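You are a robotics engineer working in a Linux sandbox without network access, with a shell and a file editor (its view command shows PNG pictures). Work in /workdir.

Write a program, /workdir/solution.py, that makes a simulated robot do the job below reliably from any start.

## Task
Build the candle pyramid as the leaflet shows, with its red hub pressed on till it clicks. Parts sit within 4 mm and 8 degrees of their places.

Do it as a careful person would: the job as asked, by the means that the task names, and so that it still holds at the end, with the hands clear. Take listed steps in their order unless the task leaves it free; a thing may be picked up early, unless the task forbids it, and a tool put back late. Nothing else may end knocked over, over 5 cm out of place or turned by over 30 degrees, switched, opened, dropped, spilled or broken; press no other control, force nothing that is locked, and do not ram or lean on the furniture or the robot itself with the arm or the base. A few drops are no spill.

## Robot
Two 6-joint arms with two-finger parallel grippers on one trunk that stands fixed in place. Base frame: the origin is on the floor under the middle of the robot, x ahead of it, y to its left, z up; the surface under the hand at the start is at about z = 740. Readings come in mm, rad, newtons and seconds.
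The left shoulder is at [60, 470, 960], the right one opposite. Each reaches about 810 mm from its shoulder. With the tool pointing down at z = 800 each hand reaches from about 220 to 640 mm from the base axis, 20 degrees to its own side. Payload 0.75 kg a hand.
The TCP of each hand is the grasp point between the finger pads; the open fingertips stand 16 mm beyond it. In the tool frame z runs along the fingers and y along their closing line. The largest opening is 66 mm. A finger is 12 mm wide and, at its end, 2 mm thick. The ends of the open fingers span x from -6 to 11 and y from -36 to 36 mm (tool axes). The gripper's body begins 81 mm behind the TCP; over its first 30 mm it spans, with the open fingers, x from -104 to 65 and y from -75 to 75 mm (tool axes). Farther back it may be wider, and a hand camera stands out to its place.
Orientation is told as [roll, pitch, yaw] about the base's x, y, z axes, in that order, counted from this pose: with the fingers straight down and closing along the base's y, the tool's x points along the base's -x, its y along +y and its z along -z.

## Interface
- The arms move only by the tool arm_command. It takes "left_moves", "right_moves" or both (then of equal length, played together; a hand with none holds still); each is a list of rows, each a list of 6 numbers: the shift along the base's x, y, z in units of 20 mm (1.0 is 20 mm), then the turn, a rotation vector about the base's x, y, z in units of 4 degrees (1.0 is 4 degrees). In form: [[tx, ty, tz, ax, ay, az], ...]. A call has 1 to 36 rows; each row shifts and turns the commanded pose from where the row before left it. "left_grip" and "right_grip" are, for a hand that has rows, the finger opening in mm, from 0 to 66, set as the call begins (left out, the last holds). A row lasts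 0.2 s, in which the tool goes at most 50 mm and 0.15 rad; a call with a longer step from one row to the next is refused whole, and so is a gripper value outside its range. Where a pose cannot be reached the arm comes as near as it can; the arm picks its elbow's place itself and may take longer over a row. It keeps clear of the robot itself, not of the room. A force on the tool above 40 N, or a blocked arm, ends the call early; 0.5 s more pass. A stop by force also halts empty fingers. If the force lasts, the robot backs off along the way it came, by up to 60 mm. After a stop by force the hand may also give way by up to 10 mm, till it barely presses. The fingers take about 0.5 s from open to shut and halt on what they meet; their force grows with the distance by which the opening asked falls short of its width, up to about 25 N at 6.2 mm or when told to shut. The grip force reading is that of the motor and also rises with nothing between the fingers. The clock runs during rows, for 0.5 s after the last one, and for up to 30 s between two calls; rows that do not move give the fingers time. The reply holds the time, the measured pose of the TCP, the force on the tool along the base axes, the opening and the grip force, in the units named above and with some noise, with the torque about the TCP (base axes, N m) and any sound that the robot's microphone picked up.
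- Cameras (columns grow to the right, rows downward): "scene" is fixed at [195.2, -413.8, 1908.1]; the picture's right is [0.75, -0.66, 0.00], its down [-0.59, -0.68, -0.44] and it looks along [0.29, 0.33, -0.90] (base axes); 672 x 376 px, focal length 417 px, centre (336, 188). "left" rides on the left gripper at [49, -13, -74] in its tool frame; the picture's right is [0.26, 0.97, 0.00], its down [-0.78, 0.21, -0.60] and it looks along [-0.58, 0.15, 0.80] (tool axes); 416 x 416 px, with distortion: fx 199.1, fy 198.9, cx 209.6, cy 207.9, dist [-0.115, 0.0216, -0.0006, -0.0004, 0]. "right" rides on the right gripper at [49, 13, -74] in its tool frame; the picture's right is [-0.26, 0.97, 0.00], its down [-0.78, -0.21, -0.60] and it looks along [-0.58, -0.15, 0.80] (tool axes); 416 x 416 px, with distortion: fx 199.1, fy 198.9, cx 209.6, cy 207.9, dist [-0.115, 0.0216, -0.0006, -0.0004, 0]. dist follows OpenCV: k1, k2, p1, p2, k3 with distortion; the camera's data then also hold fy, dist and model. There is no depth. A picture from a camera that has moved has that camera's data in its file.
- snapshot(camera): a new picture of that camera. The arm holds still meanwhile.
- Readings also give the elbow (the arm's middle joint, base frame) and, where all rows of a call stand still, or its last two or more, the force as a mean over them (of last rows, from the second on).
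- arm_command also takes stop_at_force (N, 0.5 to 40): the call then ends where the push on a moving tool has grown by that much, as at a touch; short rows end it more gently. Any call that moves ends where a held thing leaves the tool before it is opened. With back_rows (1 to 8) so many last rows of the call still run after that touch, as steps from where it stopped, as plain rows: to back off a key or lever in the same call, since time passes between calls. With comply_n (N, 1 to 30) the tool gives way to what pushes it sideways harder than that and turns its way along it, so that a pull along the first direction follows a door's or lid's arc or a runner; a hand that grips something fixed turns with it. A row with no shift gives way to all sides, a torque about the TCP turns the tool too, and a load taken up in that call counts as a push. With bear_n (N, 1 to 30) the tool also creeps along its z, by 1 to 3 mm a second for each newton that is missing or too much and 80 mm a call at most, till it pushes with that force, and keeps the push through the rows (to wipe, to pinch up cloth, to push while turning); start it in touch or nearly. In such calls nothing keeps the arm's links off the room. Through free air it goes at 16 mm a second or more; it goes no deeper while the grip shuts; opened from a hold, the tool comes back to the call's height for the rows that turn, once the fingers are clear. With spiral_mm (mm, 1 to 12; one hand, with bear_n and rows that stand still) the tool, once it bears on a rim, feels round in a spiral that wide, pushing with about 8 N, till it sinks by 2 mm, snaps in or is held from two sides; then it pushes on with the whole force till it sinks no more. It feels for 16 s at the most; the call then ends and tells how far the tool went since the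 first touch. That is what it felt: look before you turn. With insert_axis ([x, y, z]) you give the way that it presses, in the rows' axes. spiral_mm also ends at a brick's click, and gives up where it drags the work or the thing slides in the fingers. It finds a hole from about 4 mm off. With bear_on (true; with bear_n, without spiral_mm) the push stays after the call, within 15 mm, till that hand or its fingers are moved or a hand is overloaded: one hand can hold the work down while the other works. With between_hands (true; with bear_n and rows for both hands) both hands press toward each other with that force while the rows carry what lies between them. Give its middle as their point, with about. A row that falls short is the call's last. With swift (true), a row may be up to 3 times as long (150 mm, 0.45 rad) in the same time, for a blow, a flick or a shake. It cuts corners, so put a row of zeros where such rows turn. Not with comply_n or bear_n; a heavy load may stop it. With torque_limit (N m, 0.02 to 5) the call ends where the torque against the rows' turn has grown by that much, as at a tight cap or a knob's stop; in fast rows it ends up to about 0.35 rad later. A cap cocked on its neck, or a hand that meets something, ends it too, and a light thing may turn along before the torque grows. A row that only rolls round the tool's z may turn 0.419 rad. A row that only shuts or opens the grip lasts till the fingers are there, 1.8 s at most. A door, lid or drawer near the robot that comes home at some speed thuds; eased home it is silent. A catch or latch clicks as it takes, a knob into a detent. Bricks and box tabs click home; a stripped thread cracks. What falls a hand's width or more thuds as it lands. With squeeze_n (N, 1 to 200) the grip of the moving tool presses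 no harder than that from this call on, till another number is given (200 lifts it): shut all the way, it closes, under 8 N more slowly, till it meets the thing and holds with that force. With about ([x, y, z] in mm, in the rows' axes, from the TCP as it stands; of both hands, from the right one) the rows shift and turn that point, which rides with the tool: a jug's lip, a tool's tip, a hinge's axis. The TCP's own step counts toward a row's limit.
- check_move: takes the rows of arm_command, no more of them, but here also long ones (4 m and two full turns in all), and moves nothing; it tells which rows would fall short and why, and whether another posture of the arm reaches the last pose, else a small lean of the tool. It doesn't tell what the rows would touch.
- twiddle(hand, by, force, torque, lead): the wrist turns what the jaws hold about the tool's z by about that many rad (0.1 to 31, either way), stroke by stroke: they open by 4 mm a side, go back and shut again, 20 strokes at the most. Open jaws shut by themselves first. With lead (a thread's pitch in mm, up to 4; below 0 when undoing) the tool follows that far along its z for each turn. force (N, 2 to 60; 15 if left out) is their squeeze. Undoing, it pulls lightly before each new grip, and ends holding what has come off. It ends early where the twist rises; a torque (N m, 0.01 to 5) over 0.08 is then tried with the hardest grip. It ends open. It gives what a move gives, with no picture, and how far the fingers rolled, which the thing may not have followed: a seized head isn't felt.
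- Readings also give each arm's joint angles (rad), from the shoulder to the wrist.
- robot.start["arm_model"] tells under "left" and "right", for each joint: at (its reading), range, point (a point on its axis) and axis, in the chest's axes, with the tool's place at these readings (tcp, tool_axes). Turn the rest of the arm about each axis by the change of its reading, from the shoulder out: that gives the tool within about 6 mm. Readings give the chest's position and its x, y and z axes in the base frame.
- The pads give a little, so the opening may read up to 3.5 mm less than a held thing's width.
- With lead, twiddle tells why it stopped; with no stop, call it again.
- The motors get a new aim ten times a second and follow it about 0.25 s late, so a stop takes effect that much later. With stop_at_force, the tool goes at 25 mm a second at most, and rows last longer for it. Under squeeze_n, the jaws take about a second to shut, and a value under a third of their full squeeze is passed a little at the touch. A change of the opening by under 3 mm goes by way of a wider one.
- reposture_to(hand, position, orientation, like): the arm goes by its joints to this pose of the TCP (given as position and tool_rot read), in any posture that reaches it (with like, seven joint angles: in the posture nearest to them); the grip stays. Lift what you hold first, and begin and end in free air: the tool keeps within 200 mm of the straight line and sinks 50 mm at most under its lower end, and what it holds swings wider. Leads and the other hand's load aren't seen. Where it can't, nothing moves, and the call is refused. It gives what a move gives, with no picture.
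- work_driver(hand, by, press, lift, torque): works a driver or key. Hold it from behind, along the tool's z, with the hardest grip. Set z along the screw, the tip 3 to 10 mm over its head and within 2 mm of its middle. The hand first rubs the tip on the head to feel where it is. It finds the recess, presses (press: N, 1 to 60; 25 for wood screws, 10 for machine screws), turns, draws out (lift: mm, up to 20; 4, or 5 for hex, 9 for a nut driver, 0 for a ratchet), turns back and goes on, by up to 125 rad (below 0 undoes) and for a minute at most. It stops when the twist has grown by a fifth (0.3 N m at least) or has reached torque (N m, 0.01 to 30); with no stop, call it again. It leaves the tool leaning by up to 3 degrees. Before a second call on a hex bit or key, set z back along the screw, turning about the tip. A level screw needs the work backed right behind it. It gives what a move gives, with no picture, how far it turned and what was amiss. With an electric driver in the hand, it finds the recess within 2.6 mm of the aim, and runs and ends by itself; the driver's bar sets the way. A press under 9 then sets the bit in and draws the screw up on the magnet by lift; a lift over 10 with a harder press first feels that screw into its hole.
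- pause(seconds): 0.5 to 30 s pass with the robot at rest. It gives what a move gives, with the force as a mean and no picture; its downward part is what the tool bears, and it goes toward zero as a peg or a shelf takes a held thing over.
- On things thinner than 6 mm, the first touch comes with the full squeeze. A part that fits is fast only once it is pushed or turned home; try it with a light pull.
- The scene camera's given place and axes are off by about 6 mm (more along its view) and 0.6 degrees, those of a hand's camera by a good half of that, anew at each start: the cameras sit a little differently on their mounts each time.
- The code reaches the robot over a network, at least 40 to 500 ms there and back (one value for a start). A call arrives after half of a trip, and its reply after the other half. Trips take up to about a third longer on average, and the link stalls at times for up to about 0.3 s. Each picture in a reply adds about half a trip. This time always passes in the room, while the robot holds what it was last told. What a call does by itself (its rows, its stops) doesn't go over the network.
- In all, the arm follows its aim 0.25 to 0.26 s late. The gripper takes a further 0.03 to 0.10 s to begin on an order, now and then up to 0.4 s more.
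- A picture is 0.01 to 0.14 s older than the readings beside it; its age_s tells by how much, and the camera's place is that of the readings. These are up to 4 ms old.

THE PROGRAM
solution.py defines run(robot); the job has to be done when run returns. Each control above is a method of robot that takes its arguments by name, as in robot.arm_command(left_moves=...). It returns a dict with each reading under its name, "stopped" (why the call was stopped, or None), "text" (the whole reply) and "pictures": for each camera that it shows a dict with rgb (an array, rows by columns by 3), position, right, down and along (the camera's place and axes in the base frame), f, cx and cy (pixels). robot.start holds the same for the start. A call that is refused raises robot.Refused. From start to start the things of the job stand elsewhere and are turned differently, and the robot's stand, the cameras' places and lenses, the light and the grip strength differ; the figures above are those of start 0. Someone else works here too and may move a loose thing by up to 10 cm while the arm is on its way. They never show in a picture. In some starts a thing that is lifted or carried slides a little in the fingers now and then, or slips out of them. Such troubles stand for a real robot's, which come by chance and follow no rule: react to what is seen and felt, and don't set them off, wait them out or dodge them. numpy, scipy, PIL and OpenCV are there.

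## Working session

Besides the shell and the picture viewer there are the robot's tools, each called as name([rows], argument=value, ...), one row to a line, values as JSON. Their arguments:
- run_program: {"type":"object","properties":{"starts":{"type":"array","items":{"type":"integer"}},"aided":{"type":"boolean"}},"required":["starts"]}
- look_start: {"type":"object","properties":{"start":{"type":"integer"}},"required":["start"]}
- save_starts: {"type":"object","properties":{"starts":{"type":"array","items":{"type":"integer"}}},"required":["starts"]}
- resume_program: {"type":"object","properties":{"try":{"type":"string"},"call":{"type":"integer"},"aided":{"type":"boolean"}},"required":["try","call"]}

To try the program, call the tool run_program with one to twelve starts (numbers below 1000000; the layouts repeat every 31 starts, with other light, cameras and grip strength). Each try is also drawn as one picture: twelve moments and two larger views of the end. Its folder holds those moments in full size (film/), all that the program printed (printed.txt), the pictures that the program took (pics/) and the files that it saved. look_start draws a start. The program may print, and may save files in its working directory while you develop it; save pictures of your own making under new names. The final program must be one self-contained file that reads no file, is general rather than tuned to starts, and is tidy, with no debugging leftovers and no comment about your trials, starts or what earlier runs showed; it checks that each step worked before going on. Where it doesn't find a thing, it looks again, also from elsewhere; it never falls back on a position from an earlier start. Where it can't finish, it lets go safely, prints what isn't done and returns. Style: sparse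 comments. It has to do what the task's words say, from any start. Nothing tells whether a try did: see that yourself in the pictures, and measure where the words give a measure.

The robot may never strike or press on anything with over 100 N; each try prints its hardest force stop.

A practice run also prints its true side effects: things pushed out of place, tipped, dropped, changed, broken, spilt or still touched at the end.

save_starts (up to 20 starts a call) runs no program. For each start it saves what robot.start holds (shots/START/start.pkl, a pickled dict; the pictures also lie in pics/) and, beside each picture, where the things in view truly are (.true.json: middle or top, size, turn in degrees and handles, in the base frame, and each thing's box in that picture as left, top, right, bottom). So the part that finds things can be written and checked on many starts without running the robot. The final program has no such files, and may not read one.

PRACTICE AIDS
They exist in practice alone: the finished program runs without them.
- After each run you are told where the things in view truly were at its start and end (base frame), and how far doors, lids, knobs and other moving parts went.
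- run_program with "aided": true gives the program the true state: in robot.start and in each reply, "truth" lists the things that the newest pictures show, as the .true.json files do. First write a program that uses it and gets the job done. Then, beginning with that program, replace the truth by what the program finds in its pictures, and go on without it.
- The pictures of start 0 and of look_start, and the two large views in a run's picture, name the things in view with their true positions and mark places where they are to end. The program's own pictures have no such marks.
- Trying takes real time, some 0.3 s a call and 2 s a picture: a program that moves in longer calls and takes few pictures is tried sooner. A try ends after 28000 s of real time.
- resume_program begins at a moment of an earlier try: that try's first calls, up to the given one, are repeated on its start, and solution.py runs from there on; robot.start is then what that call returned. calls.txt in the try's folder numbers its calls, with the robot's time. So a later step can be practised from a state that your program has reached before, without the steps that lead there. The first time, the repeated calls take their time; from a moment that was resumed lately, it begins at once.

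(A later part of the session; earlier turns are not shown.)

```bash
cd /workdir; cat src/f_detect.py src/g_world.py
```

```text
# ---------------------------------------------------------------- finding things

TABLE_AREA = vec(170, -780), vec(830, 660)


class Rest:
    """One way in which a kind of thing rests on the table, with a template to look for it."""

    def __init__(self, kind, shape, material, key, turn=None, lift=0.0, period=360, play=(0.3, 0.3), rare=False):
        self.kind, self.shape, self.material, self.period, self.rare = kind, shape, material, period * DEG, rare
        R = np.eye(3) if turn is None else turn
        key = R @ vec(*key)
        self.pose = Pose((-key[0], -key[1], lift - (shape.corners @ R[2]).min()), R)
        self.cov = variances((7, 7, play[0]), (play[1], play[1], 10))
        self.height = TABLE_Z + self.pose.p[2] + key[2]
        self.top = TABLE_Z + self.pose(shape.corners)[:, 2].max()

    @functools.cache
    def template(self, slant):
        """Outline points, outward normals and materials, as seen from +x at this angle from above."""
        R = tool_axes(np.pi, slant)
        centre = self.pose(self.shape.centre)
        view = Picture("", dict(rgb=np.zeros((600, 600, 3)), f=1000, cx=300, cy=300, position=centre - 1000 * R[:, 2],
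                                right=R[:, 0], down=R[:, 1], along=R[:, 2]))
        outline = Outline(view, [(self.shape, self.pose)], 0)
        rim = np.flatnonzero(outline.outer == ANY)
        rim = rim[np.linspace(0, len(rim) - 1, 32).astype(int)]
        return self.pose(outline.points[rim]), outline.normals[rim] @ R[:, :2].T, outline.inner[rim]

    def match(self, pic, maps, spots, yaws, slant):
        """The best of these placings as rows (x, y, yaw, score)."""
        points, normals, materials = self.template(slant)
        probe = np.clip(self.shape.radius / 18, 4, 9)
        for stride, keep in ((4, 2500), (1, 400)):
            poses, score = Pose(spots, rot_z(yaws)), 0
            for m in set(materials[::stride]):
                some = np.flatnonzero(materials[::stride] == m) * stride
                inner, outer = (pic.lookup(maps(m), poses(points[some] + way * probe * normals[some]), 0.3) for way in (-1, 1))
                score = score + (inner - outer).sum(1) * stride / len(points)
            best = np.argsort(-score)[:keep]
            spots, yaws, score = spots[best], yaws[best], score[best]
        return np.column_stack([spots[:, :2], yaws, score])

    def candidates(self, pic, maps, count):
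        """The likeliest poses, given a map of each material."""
        v, u = np.nonzero(maps(self.material) > 0.5)
        spots = pic.on_plane(np.stack([u, v], 1), self.height)
        spots = spots[((spots[:, :2] > TABLE_AREA[0]) & (spots[:, :2] < TABLE_AREA[1])).all(1)]
        spots = spots[norm(spots - pic.pose.p, axis=1) < pic.f[0] * (2 + self.shape.radius / 80 + 2 * (pic.name == "scene"))]
        grain = 3.5 + self.shape.radius / 40
        spots = spots[np.unique((spots[:, 0] // grain) * 1000 + spots[:, 1] // grain, return_index=True)[1]] * (1, 1, 0) + EZ * TABLE_Z
        if not len(spots):
            return []
        if self.period:
            yaws = np.arange(-self.period / 2, self.period / 2, min(12 * DEG, 9 / self.shape.radius))
            rows = self.match(pic, maps, np.repeat(spots, len(yaws), 0), np.tile(yaws, len(spots)), 0.0)
        else:
            x, y, z = (pic.pose.p - spots).T
            slants = np.minimum(np.arctan2(np.hypot(x, y), z - self.shape.centre[2]) // 0.3, 3) * 0.3 + 0.15
            rows = np.vstack([self.match(pic, maps, spots[slants == s], np.arctan2(y, x)[slants == s], s) for s in set(slants)])
        found = []
        while len(found) < count and rows[:, 3].max() > 0.28:
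            x, y, yaw, score = rows[rows[:, 3].argmax()]
            found.append((score, self, Pose((x, y, TABLE_Z), rot_z(yaw)) * self.pose))
            alike = np.abs(wrap(rows[:, 2] - yaw, self.period or 1e-9)) < 0.7
            rows[alike & (norm(rows[:, :2] - (x, y), axis=1) < min(0.4 * self.shape.radius + 6, 25)), 3] = 0
        return found

    def phased(self, pic, pose):
        """Turns a round part about its axis until its holes and cups lie where the picture lacks its own colour."""
        if self.kind not in ("base", "turntable", "hub"):
            return pose
        marks = [piece.centre + 0.6 * (piece.corners() - piece.centre) for piece in self.shape.pieces if norm(piece.centre[:2]) > 10]
        turned = pose * Pose(R=rot_z(np.arange(0, 120, 3) * DEG))
        own = pic.chance(self.material) * np.minimum(pic.rgb.mean(2) / pic.white.mean(), 1).astype(np.float32)
        return turned[pic.lookup(own, turned(np.concatenate(marks)), 0.5).sum(1).argmin()]


RESTS = [
    Rest("base", BASE, WOOD, (0, 45, 20), period=0),
    Rest("leaflet", LEAFLET, PALE, (10, 0, 18), period=30, play=(1, 0.5)),
    Rest("yoke", YOKE, GREEN, (0, 10, 10), period=120),
    Rest("hub", HUB, RED, (0, 0, 26), period=0),
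    Rest("turntable", TURNTABLE, CREAM, (15, 0, 37), period=0, play=(0.5, 1)),
    Rest("turntable", TURNTABLE, CREAM, (0, 20, 37), rot_y(25 * DEG), play=(3, 5)),
    *[Rest("rack", shape, RACK, (0, 12, shape.corners[:, 2].max()), play=(1, 0.3)) for shape in RACKS],
    Rest("pillar", PILLAR, CREAM, (0, 0, 115), lift=14, period=0, play=(0.7, 1)),
    Rest("tree", TREE, GREEN, (0, 0, 30), lift=1, period=0, play=(2, 0.7)),
    Rest("tree", TREE, GREEN, (0, 0, 30), rot_y(103 * DEG), play=(1.5, 4)),
    Rest("candle", CANDLE, RED, (0, 0, 45), lift=4, period=0, play=(1.5, 1)),
    Rest("vane", VANE, CREAM, (80, 0, 4), rot_y(9 * DEG) @ rot_x(-35 * DEG), play=(1, 2)),
    Rest("vane", VANE, CREAM, (80, 0, 4), rot_y(2 * DEG), lift=7, play=(1, 2)),
]
COUNTS = dict(base=1, leaflet=1, yoke=1, hub=1, turntable=1, rack=3, pillar=3, tree=3, candle=3, vane=6)
LANDMARKS = ("base", "leaflet", "yoke", "hub", "turntable", "rack")


def detect(pic, scene, owners, rests, count, camera_cov):
    """Up to `count` fits of a kind of thing that the scene does not hold yet; `owners` is the scene's image."""
    @functools.cache
    def explained(material):
        alike = {BLACK, PALE, material, {WOOD: RACK, RACK: WOOD}.get(material)}
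        return np.array([bool(shape.materials & alike) for shape, _ in scene] + [False])[owners]

    @functools.cache
    def maps(material):
        known = cv2.resize(explained(material).astype(np.float32), tuple(pic.size.tolist())) > 0.2
        return cv2.GaussianBlur(np.where(known, np.float32(0.3), pic.chance(material)), (0, 0), 0.7)

    tried = sorted((c for rest in rests for c in rest.candidates(pic, maps, count + 1)), key=lambda c: -c[0])
    fits = []
    for score, rest, pose in tried[:2 * count + 2]:
        if score > 0.6 * tried[0][0]:
            arm = lever(pose.p - pic.pose.p)
            spread = rest.cov + arm @ camera_cov @ arm.T * np.diag(vec(0, 0, 1, 1, 1, 0))
            fit = Fit(pic, scene + [(rest.shape, rest.phased(pic, pose))], len(scene), spread)
            fit.rest, fit.start, fit.score = rest, pose, score
            fits.append(fit)
    found, taken = [], np.zeros(owners.shape, bool)
    for fit in sorted(fits, key=lambda fit: -fit.support - 0.3 * fit.score):
        if fit.evidence > 0.02 and len(found) < count:
            mask = pic.owners([(fit.rest.shape, fit.pose)]) == 0
            around = (cv2.dilate(mask.astype(np.uint8), np.ones((5, 5))) > mask) & (owners < 0)
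            on_table = fit.rest.kind != "rack" or pic.chance(TABLE)[1::3, 1::3][around].sum() > 0.55 * around.sum()
            if on_table and (mask & ~taken & ~explained(fit.rest.material)).sum() > 0.6 * mask.sum():
                taken |= mask
                found.append(fit)
    return found


# ---------------------------------------------------------------- seeing

class Body(Node):
    """A thing on the table, in a hand or on the pyramid.  Once lost it stays an obstacle until it is found again."""

    def __init__(self, known, kind):
        super().__init__(known, Pose(), variances(1, 1))
        self.kind, self.shape, self.seat = kind, None, None
        self.trust = -0.1

    @property
    def lost(self):
        return self.trust < 0

    @property
    def sure(self):
        return self.trust > 0.4


class Eyes:
    """Keeps the filter in step with the robot's readings and pictures."""

    def __init__(self, robot):
        self.robot, self.known = robot, Filter()
        self.arms = {name: Arm(self.known, name, robot.start) for name in HANDS}
        told = Picture("scene", robot.start["pictures"]["scene"]).told
        turn = in_axes(told.R)
        self.cameras = {name: arm.camera for name, arm in self.arms.items()}
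        self.cameras["scene"] = Node(self.known, told, turn @ variances((6, 6, 12), 0.6) @ turn.T)
        self.whites = {name: [] for name in self.cameras}
        self.bodies = [Body(self.known, kind) for kind, count in COUNTS.items() for _ in range(count)]
        self.thorough = False

    def of_kind(self, *kinds):
        return [body for body in self.bodies if body.kind in kinds]

    def scene(self, viewer, first=None, without=()):
        """The solids that a camera may see, led by one node's."""
        nodes = [body for body in self.bodies if not body.lost and body not in without] + list(self.arms.values())
        nodes = [first] * bool(first) + [node for node in nodes if node is not first]
        return ([(node.shape, node.pose) for node in nodes] + [(STAND, Pose())]
                + [solid for arm in self.arms.values() for solid in arm.solids(viewer)])

    def develop(self, name, data):
        pic = Picture(name, data)
        pic.pose = self.cameras[name].pose
        white = pic.table_colour()
        if white is not None:
            self.whites[name].append(white)
        if self.whites[name]:
            pic.white = np.median(self.whites[name], 0)
        pic.fits = {}
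        return pic

    def measure(self, pic, node, slack=variances(0.7, 0.7)):
        """Fits a body or a hand's fingers to the picture and, if the outline is borne out, learns from it."""
        camera = self.cameras[pic.name]
        spread = self.known.spread(camera, node)
        fit = pic.fits[node] = Fit(pic, self.scene(pic.name, node), 0, spread + slack)
        fit.good = fit.support > 0.55
        if fit.good:
            gap = node.pose.twist_to(fit.pose)
            fit.surprise = gap @ np.linalg.solve(np.eye(6) + fit.weight @ (spread + variances(0.3, 0.2)), fit.weight @ gap)
            if fit.surprise > 25 and isinstance(node, Body):
                node.loosen(variances(3, 3))
            self.known.update(camera, node, fit)
            pic.pose = camera.pose
        return fit

    def study(self, pic, bodies=None):
        """Measures the bodies in view, the large ones first, and notes those that are not where they were."""
        if pic.name in self.arms and len(self.whites[pic.name]) < 6:
            self.measure(pic, self.arms[pic.name], variances(0.2, 0.05))
        ranked = []
        for body in self.bodies if bodies is None else bodies:
            if body.shape:
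                local = pic.pose.local(body.pose(body.shape.centre))
                size = pic.f[0] * body.shape.radius / norm(local)
                if local[2] + body.shape.radius > 0.5 * norm(local) and size > 14:
                    ranked.append((body.lost, body.kind in ("leaflet", "rack"), -size, len(ranked), body))
        for *_, body in sorted(ranked):
            if COUNTS[body.kind] > 1 and np.trace(self.known.spread(self.cameras[pic.name], body)[:2, :2]) > 16 ** 2:
                continue
            fit = self.measure(pic, body)
            if not body.parent and (pic.name in self.arms or not 0.25 < fit.support < 0.62):
                body.trust = np.clip(body.trust + fit.evidence, -0.1, 0.8)

    def discover(self, pic, kinds=COUNTS):
        """Looks all over a picture for bodies that are lost, or that fit better than those not yet sure."""
        camera, drawn = self.cameras[pic.name], None
        for kind in kinds:
            unsure = [body for body in self.of_kind(kind) if not body.sure]
            if not unsure:
                continue
            poor = [body for body in unsure if body in pic.fits and pic.fits[body].count > 20 and pic.fits[body].support < 0.75]
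            rests = [rest for rest in RESTS if rest.kind == kind and (self.thorough or not rest.rare)]
            slopes, seen_from = camera.slopes(), pic.pose
            scene = self.scene(pic.name, without=poor)
            if drawn != poor:
                owners, drawn = pic.owners(scene), poor
            for fit in detect(pic, scene, owners, rests, len(unsure), slopes @ self.known.cov @ slopes.T):
                pose = camera.pose * seen_from.inv() * fit.pose
                gaps = {body: norm(body.pose(body.shape.centre) - pose(fit.rest.shape.centre)) if body.shape else 150 for body in unsure}
                body = min(unsure, key=lambda body: body.trust + gaps[body] / 1e4 - 2 * (gaps[body] < 25))
                if fit.evidence > body.trust or body in poor and fit.support > pic.fits[body].support + 0.1:
                    unsure.remove(body)
                    drawn = None
                    level_pose = Pose((*pose.p[:2], fit.start.p[2]), turn_onto(pose.R @ fit.start.R[2], EZ) @ pose.R)
                    body.put(None, level_pose, fit.rest.cov + variances((60, 60, 0), (0, 0, 20)))
                    body.shape, body.trust = fit.rest.shape, fit.evidence
                    fit.pose, fit.good = pose, True
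                    self.known.update(camera, body, fit)
                    pic.pose, pic.fits[body] = camera.pose, fit
```

```bash
cd /workdir; cat src/h_motion.py src/i_plan.py
```

```text
# ---------------------------------------------------------------- moving

JOINT_COST = vec(450, 450, 350, 170, 200, 130)
OPEN = 66


class Trouble(Exception):
    """A step that did not work and has to be tried in another way."""


def within_limits(q):
    return ((q > JOINT_LOW) & (q < JOINT_HIGH)).all(-1)


def combinations(*values):
    return [a.ravel() for a in np.meshgrid(*values, indexing="ij")]


def joint_line(a, b, step):
    count = int(norm((b - a) * JOINT_COST) / step) + 1
    return a + (b - a) * np.arange(1, count + 1)[:, None] / count


class Mover(Eyes):
    def __init__(self, robot):
        super().__init__(robot)
        self.random = np.random.default_rng(0)
        self.last = robot.start
        self.floor = TABLE_Z

    def other(self, arm):
        return self.arms[OTHER[arm.name]]

    def call(self, control, **arguments):
        self.last = getattr(self.robot, control)(**arguments)
        for arm in self.arms.values():
            arm.read(self.last)
        return self.last

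    def look(self, name, bodies=None):
        pic = self.develop(name, self.robot.snapshot(camera=name)["pictures"][name])
        self.study(pic, bodies)
        return pic

    def clearance(self, arm, q, width=None, load=None, ignore=(), cap=40.0, partner=True, fine=False):
        """For each row of joint angles, the room between this arm and everything else, up to a cap.

        For fine work the fingertips' room counts several times, since their place is known best.
        """
        if load is None and arm.held:
            load = arm.held.shape, arm.held.local
        centres, radii = arm.balls(q, arm.width if width is None else width, load)
        points, radii = centres.reshape(-1, 3), np.tile(radii, len(q))
        far = np.minimum(points[:, 2] - self.floor, cap + radii)
        solids = [(body.shape, body.pose) for body in self.bodies
                  if body.shape and body not in ignore and body is not arm.held and (partner or body is not self.other(arm).held)]
        low, high = points.min(0) - 100, points.max(0) + 100
        for shape, pose in solids + [(STAND, Pose())]:
            centre = pose(shape.centre)
            if norm(centre - np.clip(centre, low, high)) < shape.radius:
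                d = points - centre
                near = np.flatnonzero(np.einsum("ij,ij->i", d, d) < np.maximum(shape.radius + far, 0) ** 2)
                far[near] = shape.distance(pose.local(points[near]), far[near])
        if partner:
            other = self.other(arm)
            theirs, sizes = other.balls(other.q[None], other.width)
            for centre, size in zip(theirs[0][sizes > 5], sizes[sizes > 5] + 20):
                if norm(centre - np.clip(centre, low, high)) < size:
                    d = points - centre
                    far = np.minimum(far, np.sqrt(np.einsum("ij,ij->i", d, d)) - size)
        return ((far - radii) * (np.maximum(7 / radii, 1) if fine else 1)).reshape(len(q), -1).min(1)

    def play(self, arm, path, free=True, settle=1, **options):
        """Runs one arm along a path of joint readings; tells whether it ran to the end."""
        start = arm.q
        rows = [row.tolist() for row in arm.rows(path)] + [[0] * 6] * settle
        for first in range(0, len(rows), 36):
            reply = self.call("arm_command", **{arm.name + "_moves": rows[first:first + 36]}, **options)
            if reply["stopped"] or "out of reach" in reply["text"]:
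                arm.aim = arm.q + arm.sag
                arm.command = arm.read_pose(arm.aim)
                arm.lead_cov[:, 0, 0] += 0.01 ** 2
                return False
        if free:
            arm.learn_lead(start)
        return True

    def grip(self, arm, width, **options):
        return self.call("arm_command", **{arm.name + "_moves": [[0] * 6], arm.name + "_grip": float(width)}, **options)

    def line(self, arm, goal, step):
        """Joint readings along the straight way to a pose."""
        start = arm.pose
        twist = start.twist_to(goal)
        count = int(max(norm(twist[:3]), 250 * norm(twist[3:])) / step) + 1
        path = np.array([arm.solve(start.moved(twist * k / count)) for k in range(1, count + 1)])
        if (np.abs(np.diff([arm.q, *path], axis=0)) > 1).any() or (path[:, 2] < 0.3).any():
            raise Trouble("out of reach")
        return path

    def slide(self, arm, goal, step=20, **options):
        return self.play(arm, self.line(arm, goal, step), **options)

    def reach(self, arm, goal, tolerance=0.6, point=(0, 0, 0), step=15):
        """Slides to a pose and corrects until a point of the tool is there."""
        for _ in range(3):
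            if not self.slide(arm, goal, step):
                raise Trouble("the arm was stopped")
            if norm(arm.pose(point) - goal(point)) < tolerance:
                break

    def relax(self, arm):
        """Takes the strain out of an arm that presses on something."""
        arm.aim = arm.q + arm.sag
        self.call("arm_command", **{arm.name + "_moves": [row.tolist() for row in arm.rows([arm.q])]})

    def route(self, arm, goal, margin=25):
        """Corners of a free way through joint space, from a lazily checked roadmap."""
        ends = np.array([arm.q, goal])
        room = self.clearance(arm, ends)
        heights = arm.pose_at(ends).p[:, 2]

        def free(q):
            steps = norm((q[:, None] - ends) * JOINT_COST, axis=2)
            need = np.minimum((np.minimum(room * 0.7, room) - 1 + 0.04 * steps).min(1), margin)
            floor = np.minimum((heights - 15 + 0.08 * steps).min(1), TABLE_Z + 170)
            return (self.clearance(arm, q, cap=margin + 1) >= need) & (arm.pose_at(q).p[:, 2] >= floor)

        if free(joint_line(*ends, 15)).all():
            return [goal]
        for spread in (0.25, 0.5):
            mix = np.clip(self.random.uniform(-0.3, 1.3, (140, 1)), 0, 1)
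            nodes = ends[0] + (ends[1] - ends[0]) * mix
            nodes += spread * self.random.normal((0, -1, -0.6, 0, 0.6, 0), 0.7, nodes.shape) * self.random.uniform(0.2, 1, (140, 1))
            lifted = [arm.solve(end.shifted(vec(*-back * end.R[:2, 2], up))) for end in map(arm.pose_at, ends)
                      for up in (0, 40, 90, 160) for back in (0, 60, 130)]
            nodes = np.vstack([nodes, lifted])
            nodes = nodes[within_limits(nodes)]
            nodes = np.vstack([ends, nodes[free(nodes)]])
            cost = norm((nodes[:, None] - nodes) * JOINT_COST, axis=2) + 40
            cost[0, 1] = cost[1, 0] = 0
            checked = set()
            for _ in range(70):
                previous = dijkstra(cost, indices=1, return_predecessors=True)[1]
                if previous[0] < 0:
                    break
                way = [0]
                while way[-1] != 1:
                    way.append(previous[way[-1]])
                for a, b in zip(way, way[1:]):
                    if (a, b) not in checked and not free(joint_line(nodes[a], nodes[b], 15)).all():
                        cost[a, b] = cost[b, a] = 0
                        cost[max(a, b)] *= 1.3
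                        break
                    checked.add((a, b))
                else:
                    return list(nodes[way[1:]])
        return None

    def travel(self, arm, goal, **options):
        corners = self.route(arm, goal)
        if corners is None:
            raise Trouble("no free way")
        self.follow(arm, corners, **options)

    def follow(self, arm, corners, **options):
        path = [arm.q]
        for corner in corners:
            path += [*joint_line(path[-1], corner, 42), corner]
        if not self.play(arm, np.array(path[1:]), **options):
            raise Trouble("the arm was stopped")

    def park(self, arm, **options):
        spot = vec(330, -560 * arm.sign, 1080)
        self.travel(arm, arm.solve(Pose(spot, tool_axes(heading(spot - arm.shoulder), 0.2))), **options)

    def viewpoints(self, arm, target, distances, slopes, azimuths=np.arange(0, 360, 15) * DEG):
        """Joint angles at which the hand's camera faces a point, with the distance and direction of each view."""
        distance, slope, azimuth, roll = combinations(distances, slopes, azimuths, np.arange(-180, 180, 45) * DEG)
        sight = unit(vec(-0.2, 0, 1))
        R = tool_axes(azimuth, np.pi / 2 - slope, roll)
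        direction = R[..., 2]
        R = R @ turn_onto(sight, EZ)
        q = arm.solve(Pose(target - direction * distance[:, None] - R @ arm.camera.local.p, R))
        ok = within_limits(q)
        return q[ok], distance[ok], direction[ok]

    def travel_to_best(self, arm, q, cost, room=30):
        """Goes to the cheapest of these postures that is free and can be got to."""
        q = q[np.argsort(cost + norm((q - arm.q) * JOINT_COST, axis=1) / 1500)[:400]]
        for first in range(0, len(q), 50):
            batch = q[first:first + 50]
            for goal in batch[self.clearance(arm, batch) > room][:2]:
                corners = self.route(arm, goal)
                if corners:
                    return self.follow(arm, corners)
        raise Trouble("no place for the camera")

    def view(self, arm, target, distance, slope, azimuth=None):
        """Takes the hand's camera as near to the given view as it can get."""
        q, distances, directions = self.viewpoints(arm, target, distance * vec(1, 1.3, 1.7, 2.3), slope + vec(0, -15, 15, -30, 30) * DEG)
        cost = np.log(distances / distance) * 1.5 + np.abs(np.arcsin(-directions[:, 2]) - slope)
        if azimuth is not None:
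            cost += np.abs(wrap(np.arctan2(directions[:, 1], directions[:, 0]) - azimuth)) * np.cos(slope)
        self.travel_to_best(arm, q, cost)

    def in_sight(self, arm, q, points):
        """How well the hand's camera sees each point from each posture, from 0 to 1."""
        cameras = arm.pose_at(q) * arm.camera.local
        local = cameras.inv()(points)
        rays = points - cameras.p[:, None]
        x, y, z = np.moveaxis(arm.pose_at(q).inv()(points) - arm.camera.local.p, -1, 0)
        below_fingers = x > -0.5 * z
        over_stand = rays[..., 2] * (STAND_EDGE[0] - cameras.p[:, :1]) > rays[..., 0] * (STAND_EDGE[1] - cameras.p[:, 2:])
        framed = np.abs(local[..., :2]).max(-1) < local[..., 2]
        return (below_fingers & framed & (over_stand | (cameras.p[:, :1] > STAND_EDGE[0]))) * np.clip(2.6 - norm(rays, axis=2) / 220, 0, 1)

    def search(self, bodies, views):
        """Takes pictures from one place after another until these bodies are surely known; tells whether they are."""
        grid = np.column_stack(combinations(np.arange(200, 740, 40.0), np.arange(-700, 600, 40.0), [TABLE_Z + 20]))
        need = np.ones(len(grid))
        kinds = [kind for kind in COUNTS if any(body.kind == kind for body in bodies)]
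        for count in range(views):
            unsure = [body for body in bodies if not body.sure]
            if not unsure:
                break
            self.floor = max([TABLE_Z] + [rest.top for rest in RESTS for body in unsure if body.lost and rest.kind == body.kind != "leaflet"])
            weight = need * (0.02 + any(body.lost for body in unsure))
            for body in unsure:
                if body.shape:
                    spread = 100 if body.lost else 30
                    weight += need ** 0.3 * 3 * np.exp(-0.5 * (norm(grid - body.pose(body.shape.centre), axis=1) / spread) ** 2)
            options = []
            for arm in self.arms.values():
                if not arm.held:
                    targets = grid[self.random.choice(len(grid), 12, p=weight ** 2 / (weight ** 2).sum())]
                    q = np.vstack([self.viewpoints(arm, target, vec(300, 400), vec(50, 70) * DEG)[0] for target in targets])
                    q = self.random.permutation(q)[:500]
                    q = q[(arm.pose_at(q).p[:, 2] > self.floor + 50) & (arm.pose_at(q).p[:, 1] * arm.sign < 0)]
                    if len(q):
                        options.append((arm, q, -2 * np.log(self.in_sight(arm, q, grid) @ weight + 1e-3)))
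            try:
                arm, q, cost = min(options, key=lambda option: option[2].min())
                self.travel_to_best(arm, q, cost)
                need *= 1 - 0.75 * self.in_sight(arm, arm.q[None], grid)[0]
                self.discover(self.look(arm.name), kinds)
            except (Trouble, ValueError):
                self.floor = TABLE_Z
                for arm in self.arms.values():
                    self.park(arm)
        self.floor = TABLE_Z
        return all(body.sure for body in bodies)

    def survey(self):
        """Finds all things: the large ones from the scene camera, then the rest from the hands' cameras."""
        self.floor = max(rest.top for rest in RESTS if rest.kind != "leaflet")
        for name, arm in self.arms.items():
            self.study(self.develop(name, self.robot.start["pictures"][name]))
            self.play(arm, [arm.q - vec(0, 0.12, 0, 0, 0, 0)])
            self.park(arm)
        self.discover(self.look("scene"), LANDMARKS)
        base = self.bodies[0]
        for arm in self.arms.values():
            self.view(arm, vec(450, -50, TABLE_Z) if base.lost else base.pose.p, 350, 60 * DEG)
            self.discover(self.look(arm.name))
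            self.park(arm)
        self.search(self.bodies, 20)


# ---------------------------------------------------------------- grips and seats

PAD = vec(3.3, 0, 16)
BACK_OFF, HOVER = 45, 18


def backed(distance):
    return Pose((0, 0, -distance))


class Part:
    """How a kind of part is held and where it sits.  A hold is (point, finger depth beyond it, tilts, cost)."""

    def __init__(self, thickness, opening, turns, holds, host=None, seats=(), entry=0.0, azimuth=0):
        self.thickness, self.opening, self.host, self.entry = thickness, opening, host, entry
        self.seats = list(seats)
        self.period = 2 * np.pi / turns if turns < 24 else 0
        self.turns = Pose(R=rot_z(np.arange(turns) * 2 * np.pi / turns))
        rows = [(*point, depth, tilt, flip, cost + 0.3 * ((abs(tilt) - 40) / 30) ** 2 + 0.5 * ((tilt < 0) != flip))
                for point, depth, tilts, cost in holds for tilt in tilts for flip in (0, 1)]
        *point, depth, tilt, flip, self.costs = np.array(rows).T
        R = tool_axes(azimuth * DEG, tilt * DEG, flip * np.pi)
        self.grips = Pose(np.transpose(point) - R @ PAD + R[..., 2] * depth[:, None], R)


def upright(heights, depth, tilts):
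    return [((0, 0, height), depth, tilts, 0.15 * k) for k, height in enumerate(heights)]


PARTS = dict(
    base=Part(15, 40, 24, upright([32], 6, (15, 30, 45))),
    turntable=Part(13, 40, 24, upright([88, 70], 7, range(35, 81, 15)), "base", [Pose((0, 0, 20))], 20),
    tree=Part(27, 46, 24, upright([22], 5, range(15, 91, 15)), "turntable", [Pose((*xy, 27)) for xy in TREE_HOLES], 10),
    pillar=Part(13, 34, 24, upright([70, 105, 130], 7, range(30, 91, 15)), "base", [Pose((*xy, 8)) for xy in PILLAR_HOLES], 12),
    yoke=Part(12, 30, 3, [((0, r, 5.5), 0.5, range(20, 51, 10), 0) for r in (34, 44)], "base", [Pose((0, 0, 170))], 60, -90),
    candle=Part(12, 34, 24, upright([52], 7, range(15, 91, 15)), "base", [Pose((*xy, 22)) for xy in CUPS], 14),
    hub=Part(59, OPEN, 24, upright([16], 5, range(15, 76, 15)), "turntable", [Pose((0, 0, 192))], 16),
    vane=Part(8, 19, 1, [((12, 0, 4.7), 0, range(-45, 46, 15), 0)], "hub",
              [Pose(R=rot_z(k * np.pi / 3)) * Pose((SLOT_RADIUS, 0, 26)) for k in range(6)], 17, 180))


def strain(q):
    """A cost for joints near their limits, infinite beyond them."""
    margin = np.minimum(q - JOINT_LOW, JOINT_HIGH - q)
    return np.where(within_limits(q), (np.maximum(1 - margin / vec(0.2, 0.2, 0.5, 0.4, 0.3, 0.4), 0) ** 2).sum(-1), np.inf)


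def joined(poses):
    return Pose(np.concatenate([pose.p.reshape(-1, 3) for pose in poses]), np.concatenate([pose.R.reshape(-1, 3, 3) for pose in poses]))


class Planner(Mover):
    def access(self, arm, body, poses, grips, rise, wanted=True):
        """Costs [pose, grip] of holding a body there, with room to leave upward with it and backward without it."""
        part = PARTS[body.kind]
        tools = poses[:, None] * grips
        stations = [tools * backed(BACK_OFF * s) for s in (0, 0.4, 1)] + [tools.shifted(EZ * rise * s) for s in (0.5, 1)]
        q = np.array([arm.solve(station) for station in stations])
        cost = np.where(wanted & (np.ptp(q, axis=0) < 0.9).all(-1), strain(q).max(0), np.inf)
        room = np.full(cost.shape, 12.0)
        for k, station in enumerate(q):
            ok = np.isfinite(cost) & (room > 3)
            if ok.any():
                width = part.opening if k < 3 else part.thickness
                room[ok] = np.minimum(room[ok], self.clearance(arm, station[ok], width, False, [body], 12, False, True))
        return np.where(room > 3, cost + (1 - room / 12) ** 2, np.inf)

    def takings(self, arm, body, pose=None, wanted=True):
        """For each grip, the cost of taking a body with it and the tool's pose on the body."""
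        part = PARTS[body.kind]
        cost = self.access(arm, body, (pose or body.pose) * part.turns, part.grips, 40, wanted)
        return cost.min(0), part.turns[cost.argmin(0)] * part.grips

    def settings(self, arm, body, goal, grips, rise, wanted=True):
        """For each grip, the cost of setting a body at a goal and the turn that it then has."""
        turns = PARTS[body.kind].turns
        cost = self.access(arm, body, goal * turns, grips, rise, wanted)
        return cost.min(0), turns[cost.argmin(0)]

    def watch(self, arm, worker, target):
        """Brings a free hand's camera to where it sees a point across the worker's own line of sight."""
        q, distances, directions = self.viewpoints(arm, target, vec(150, 200, 270, 360), vec(20, 35, 50) * DEG)
        own = unit((target - worker.camera.pose.p) * (1, 1, 0))
        cost = np.log(distances) + 1.5 * (directions @ own) ** 2 + np.abs(directions[:, 2] + 0.5) + 0.5 * strain(q)
        eyes = target - directions * distances[:, None]
        scene = [(worker.shape, worker.pose), *worker.solids(arm.name)]
        scene += [(body.shape, body.pose) for body in self.bodies if not body.lost and body is not worker.held]
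        for point in target + vec((0, 0, 3), (0, 0, 12), (9, 0, 3), (-9, 0, 3), (0, 9, 3), (0, -9, 3)):
            rays = eyes - point
            cost += 0.5 * (cast(scene, point, rays / norm(rays, axis=1, keepdims=True))[0] < distances)
        self.travel_to_best(arm, q, cost, 22)
```

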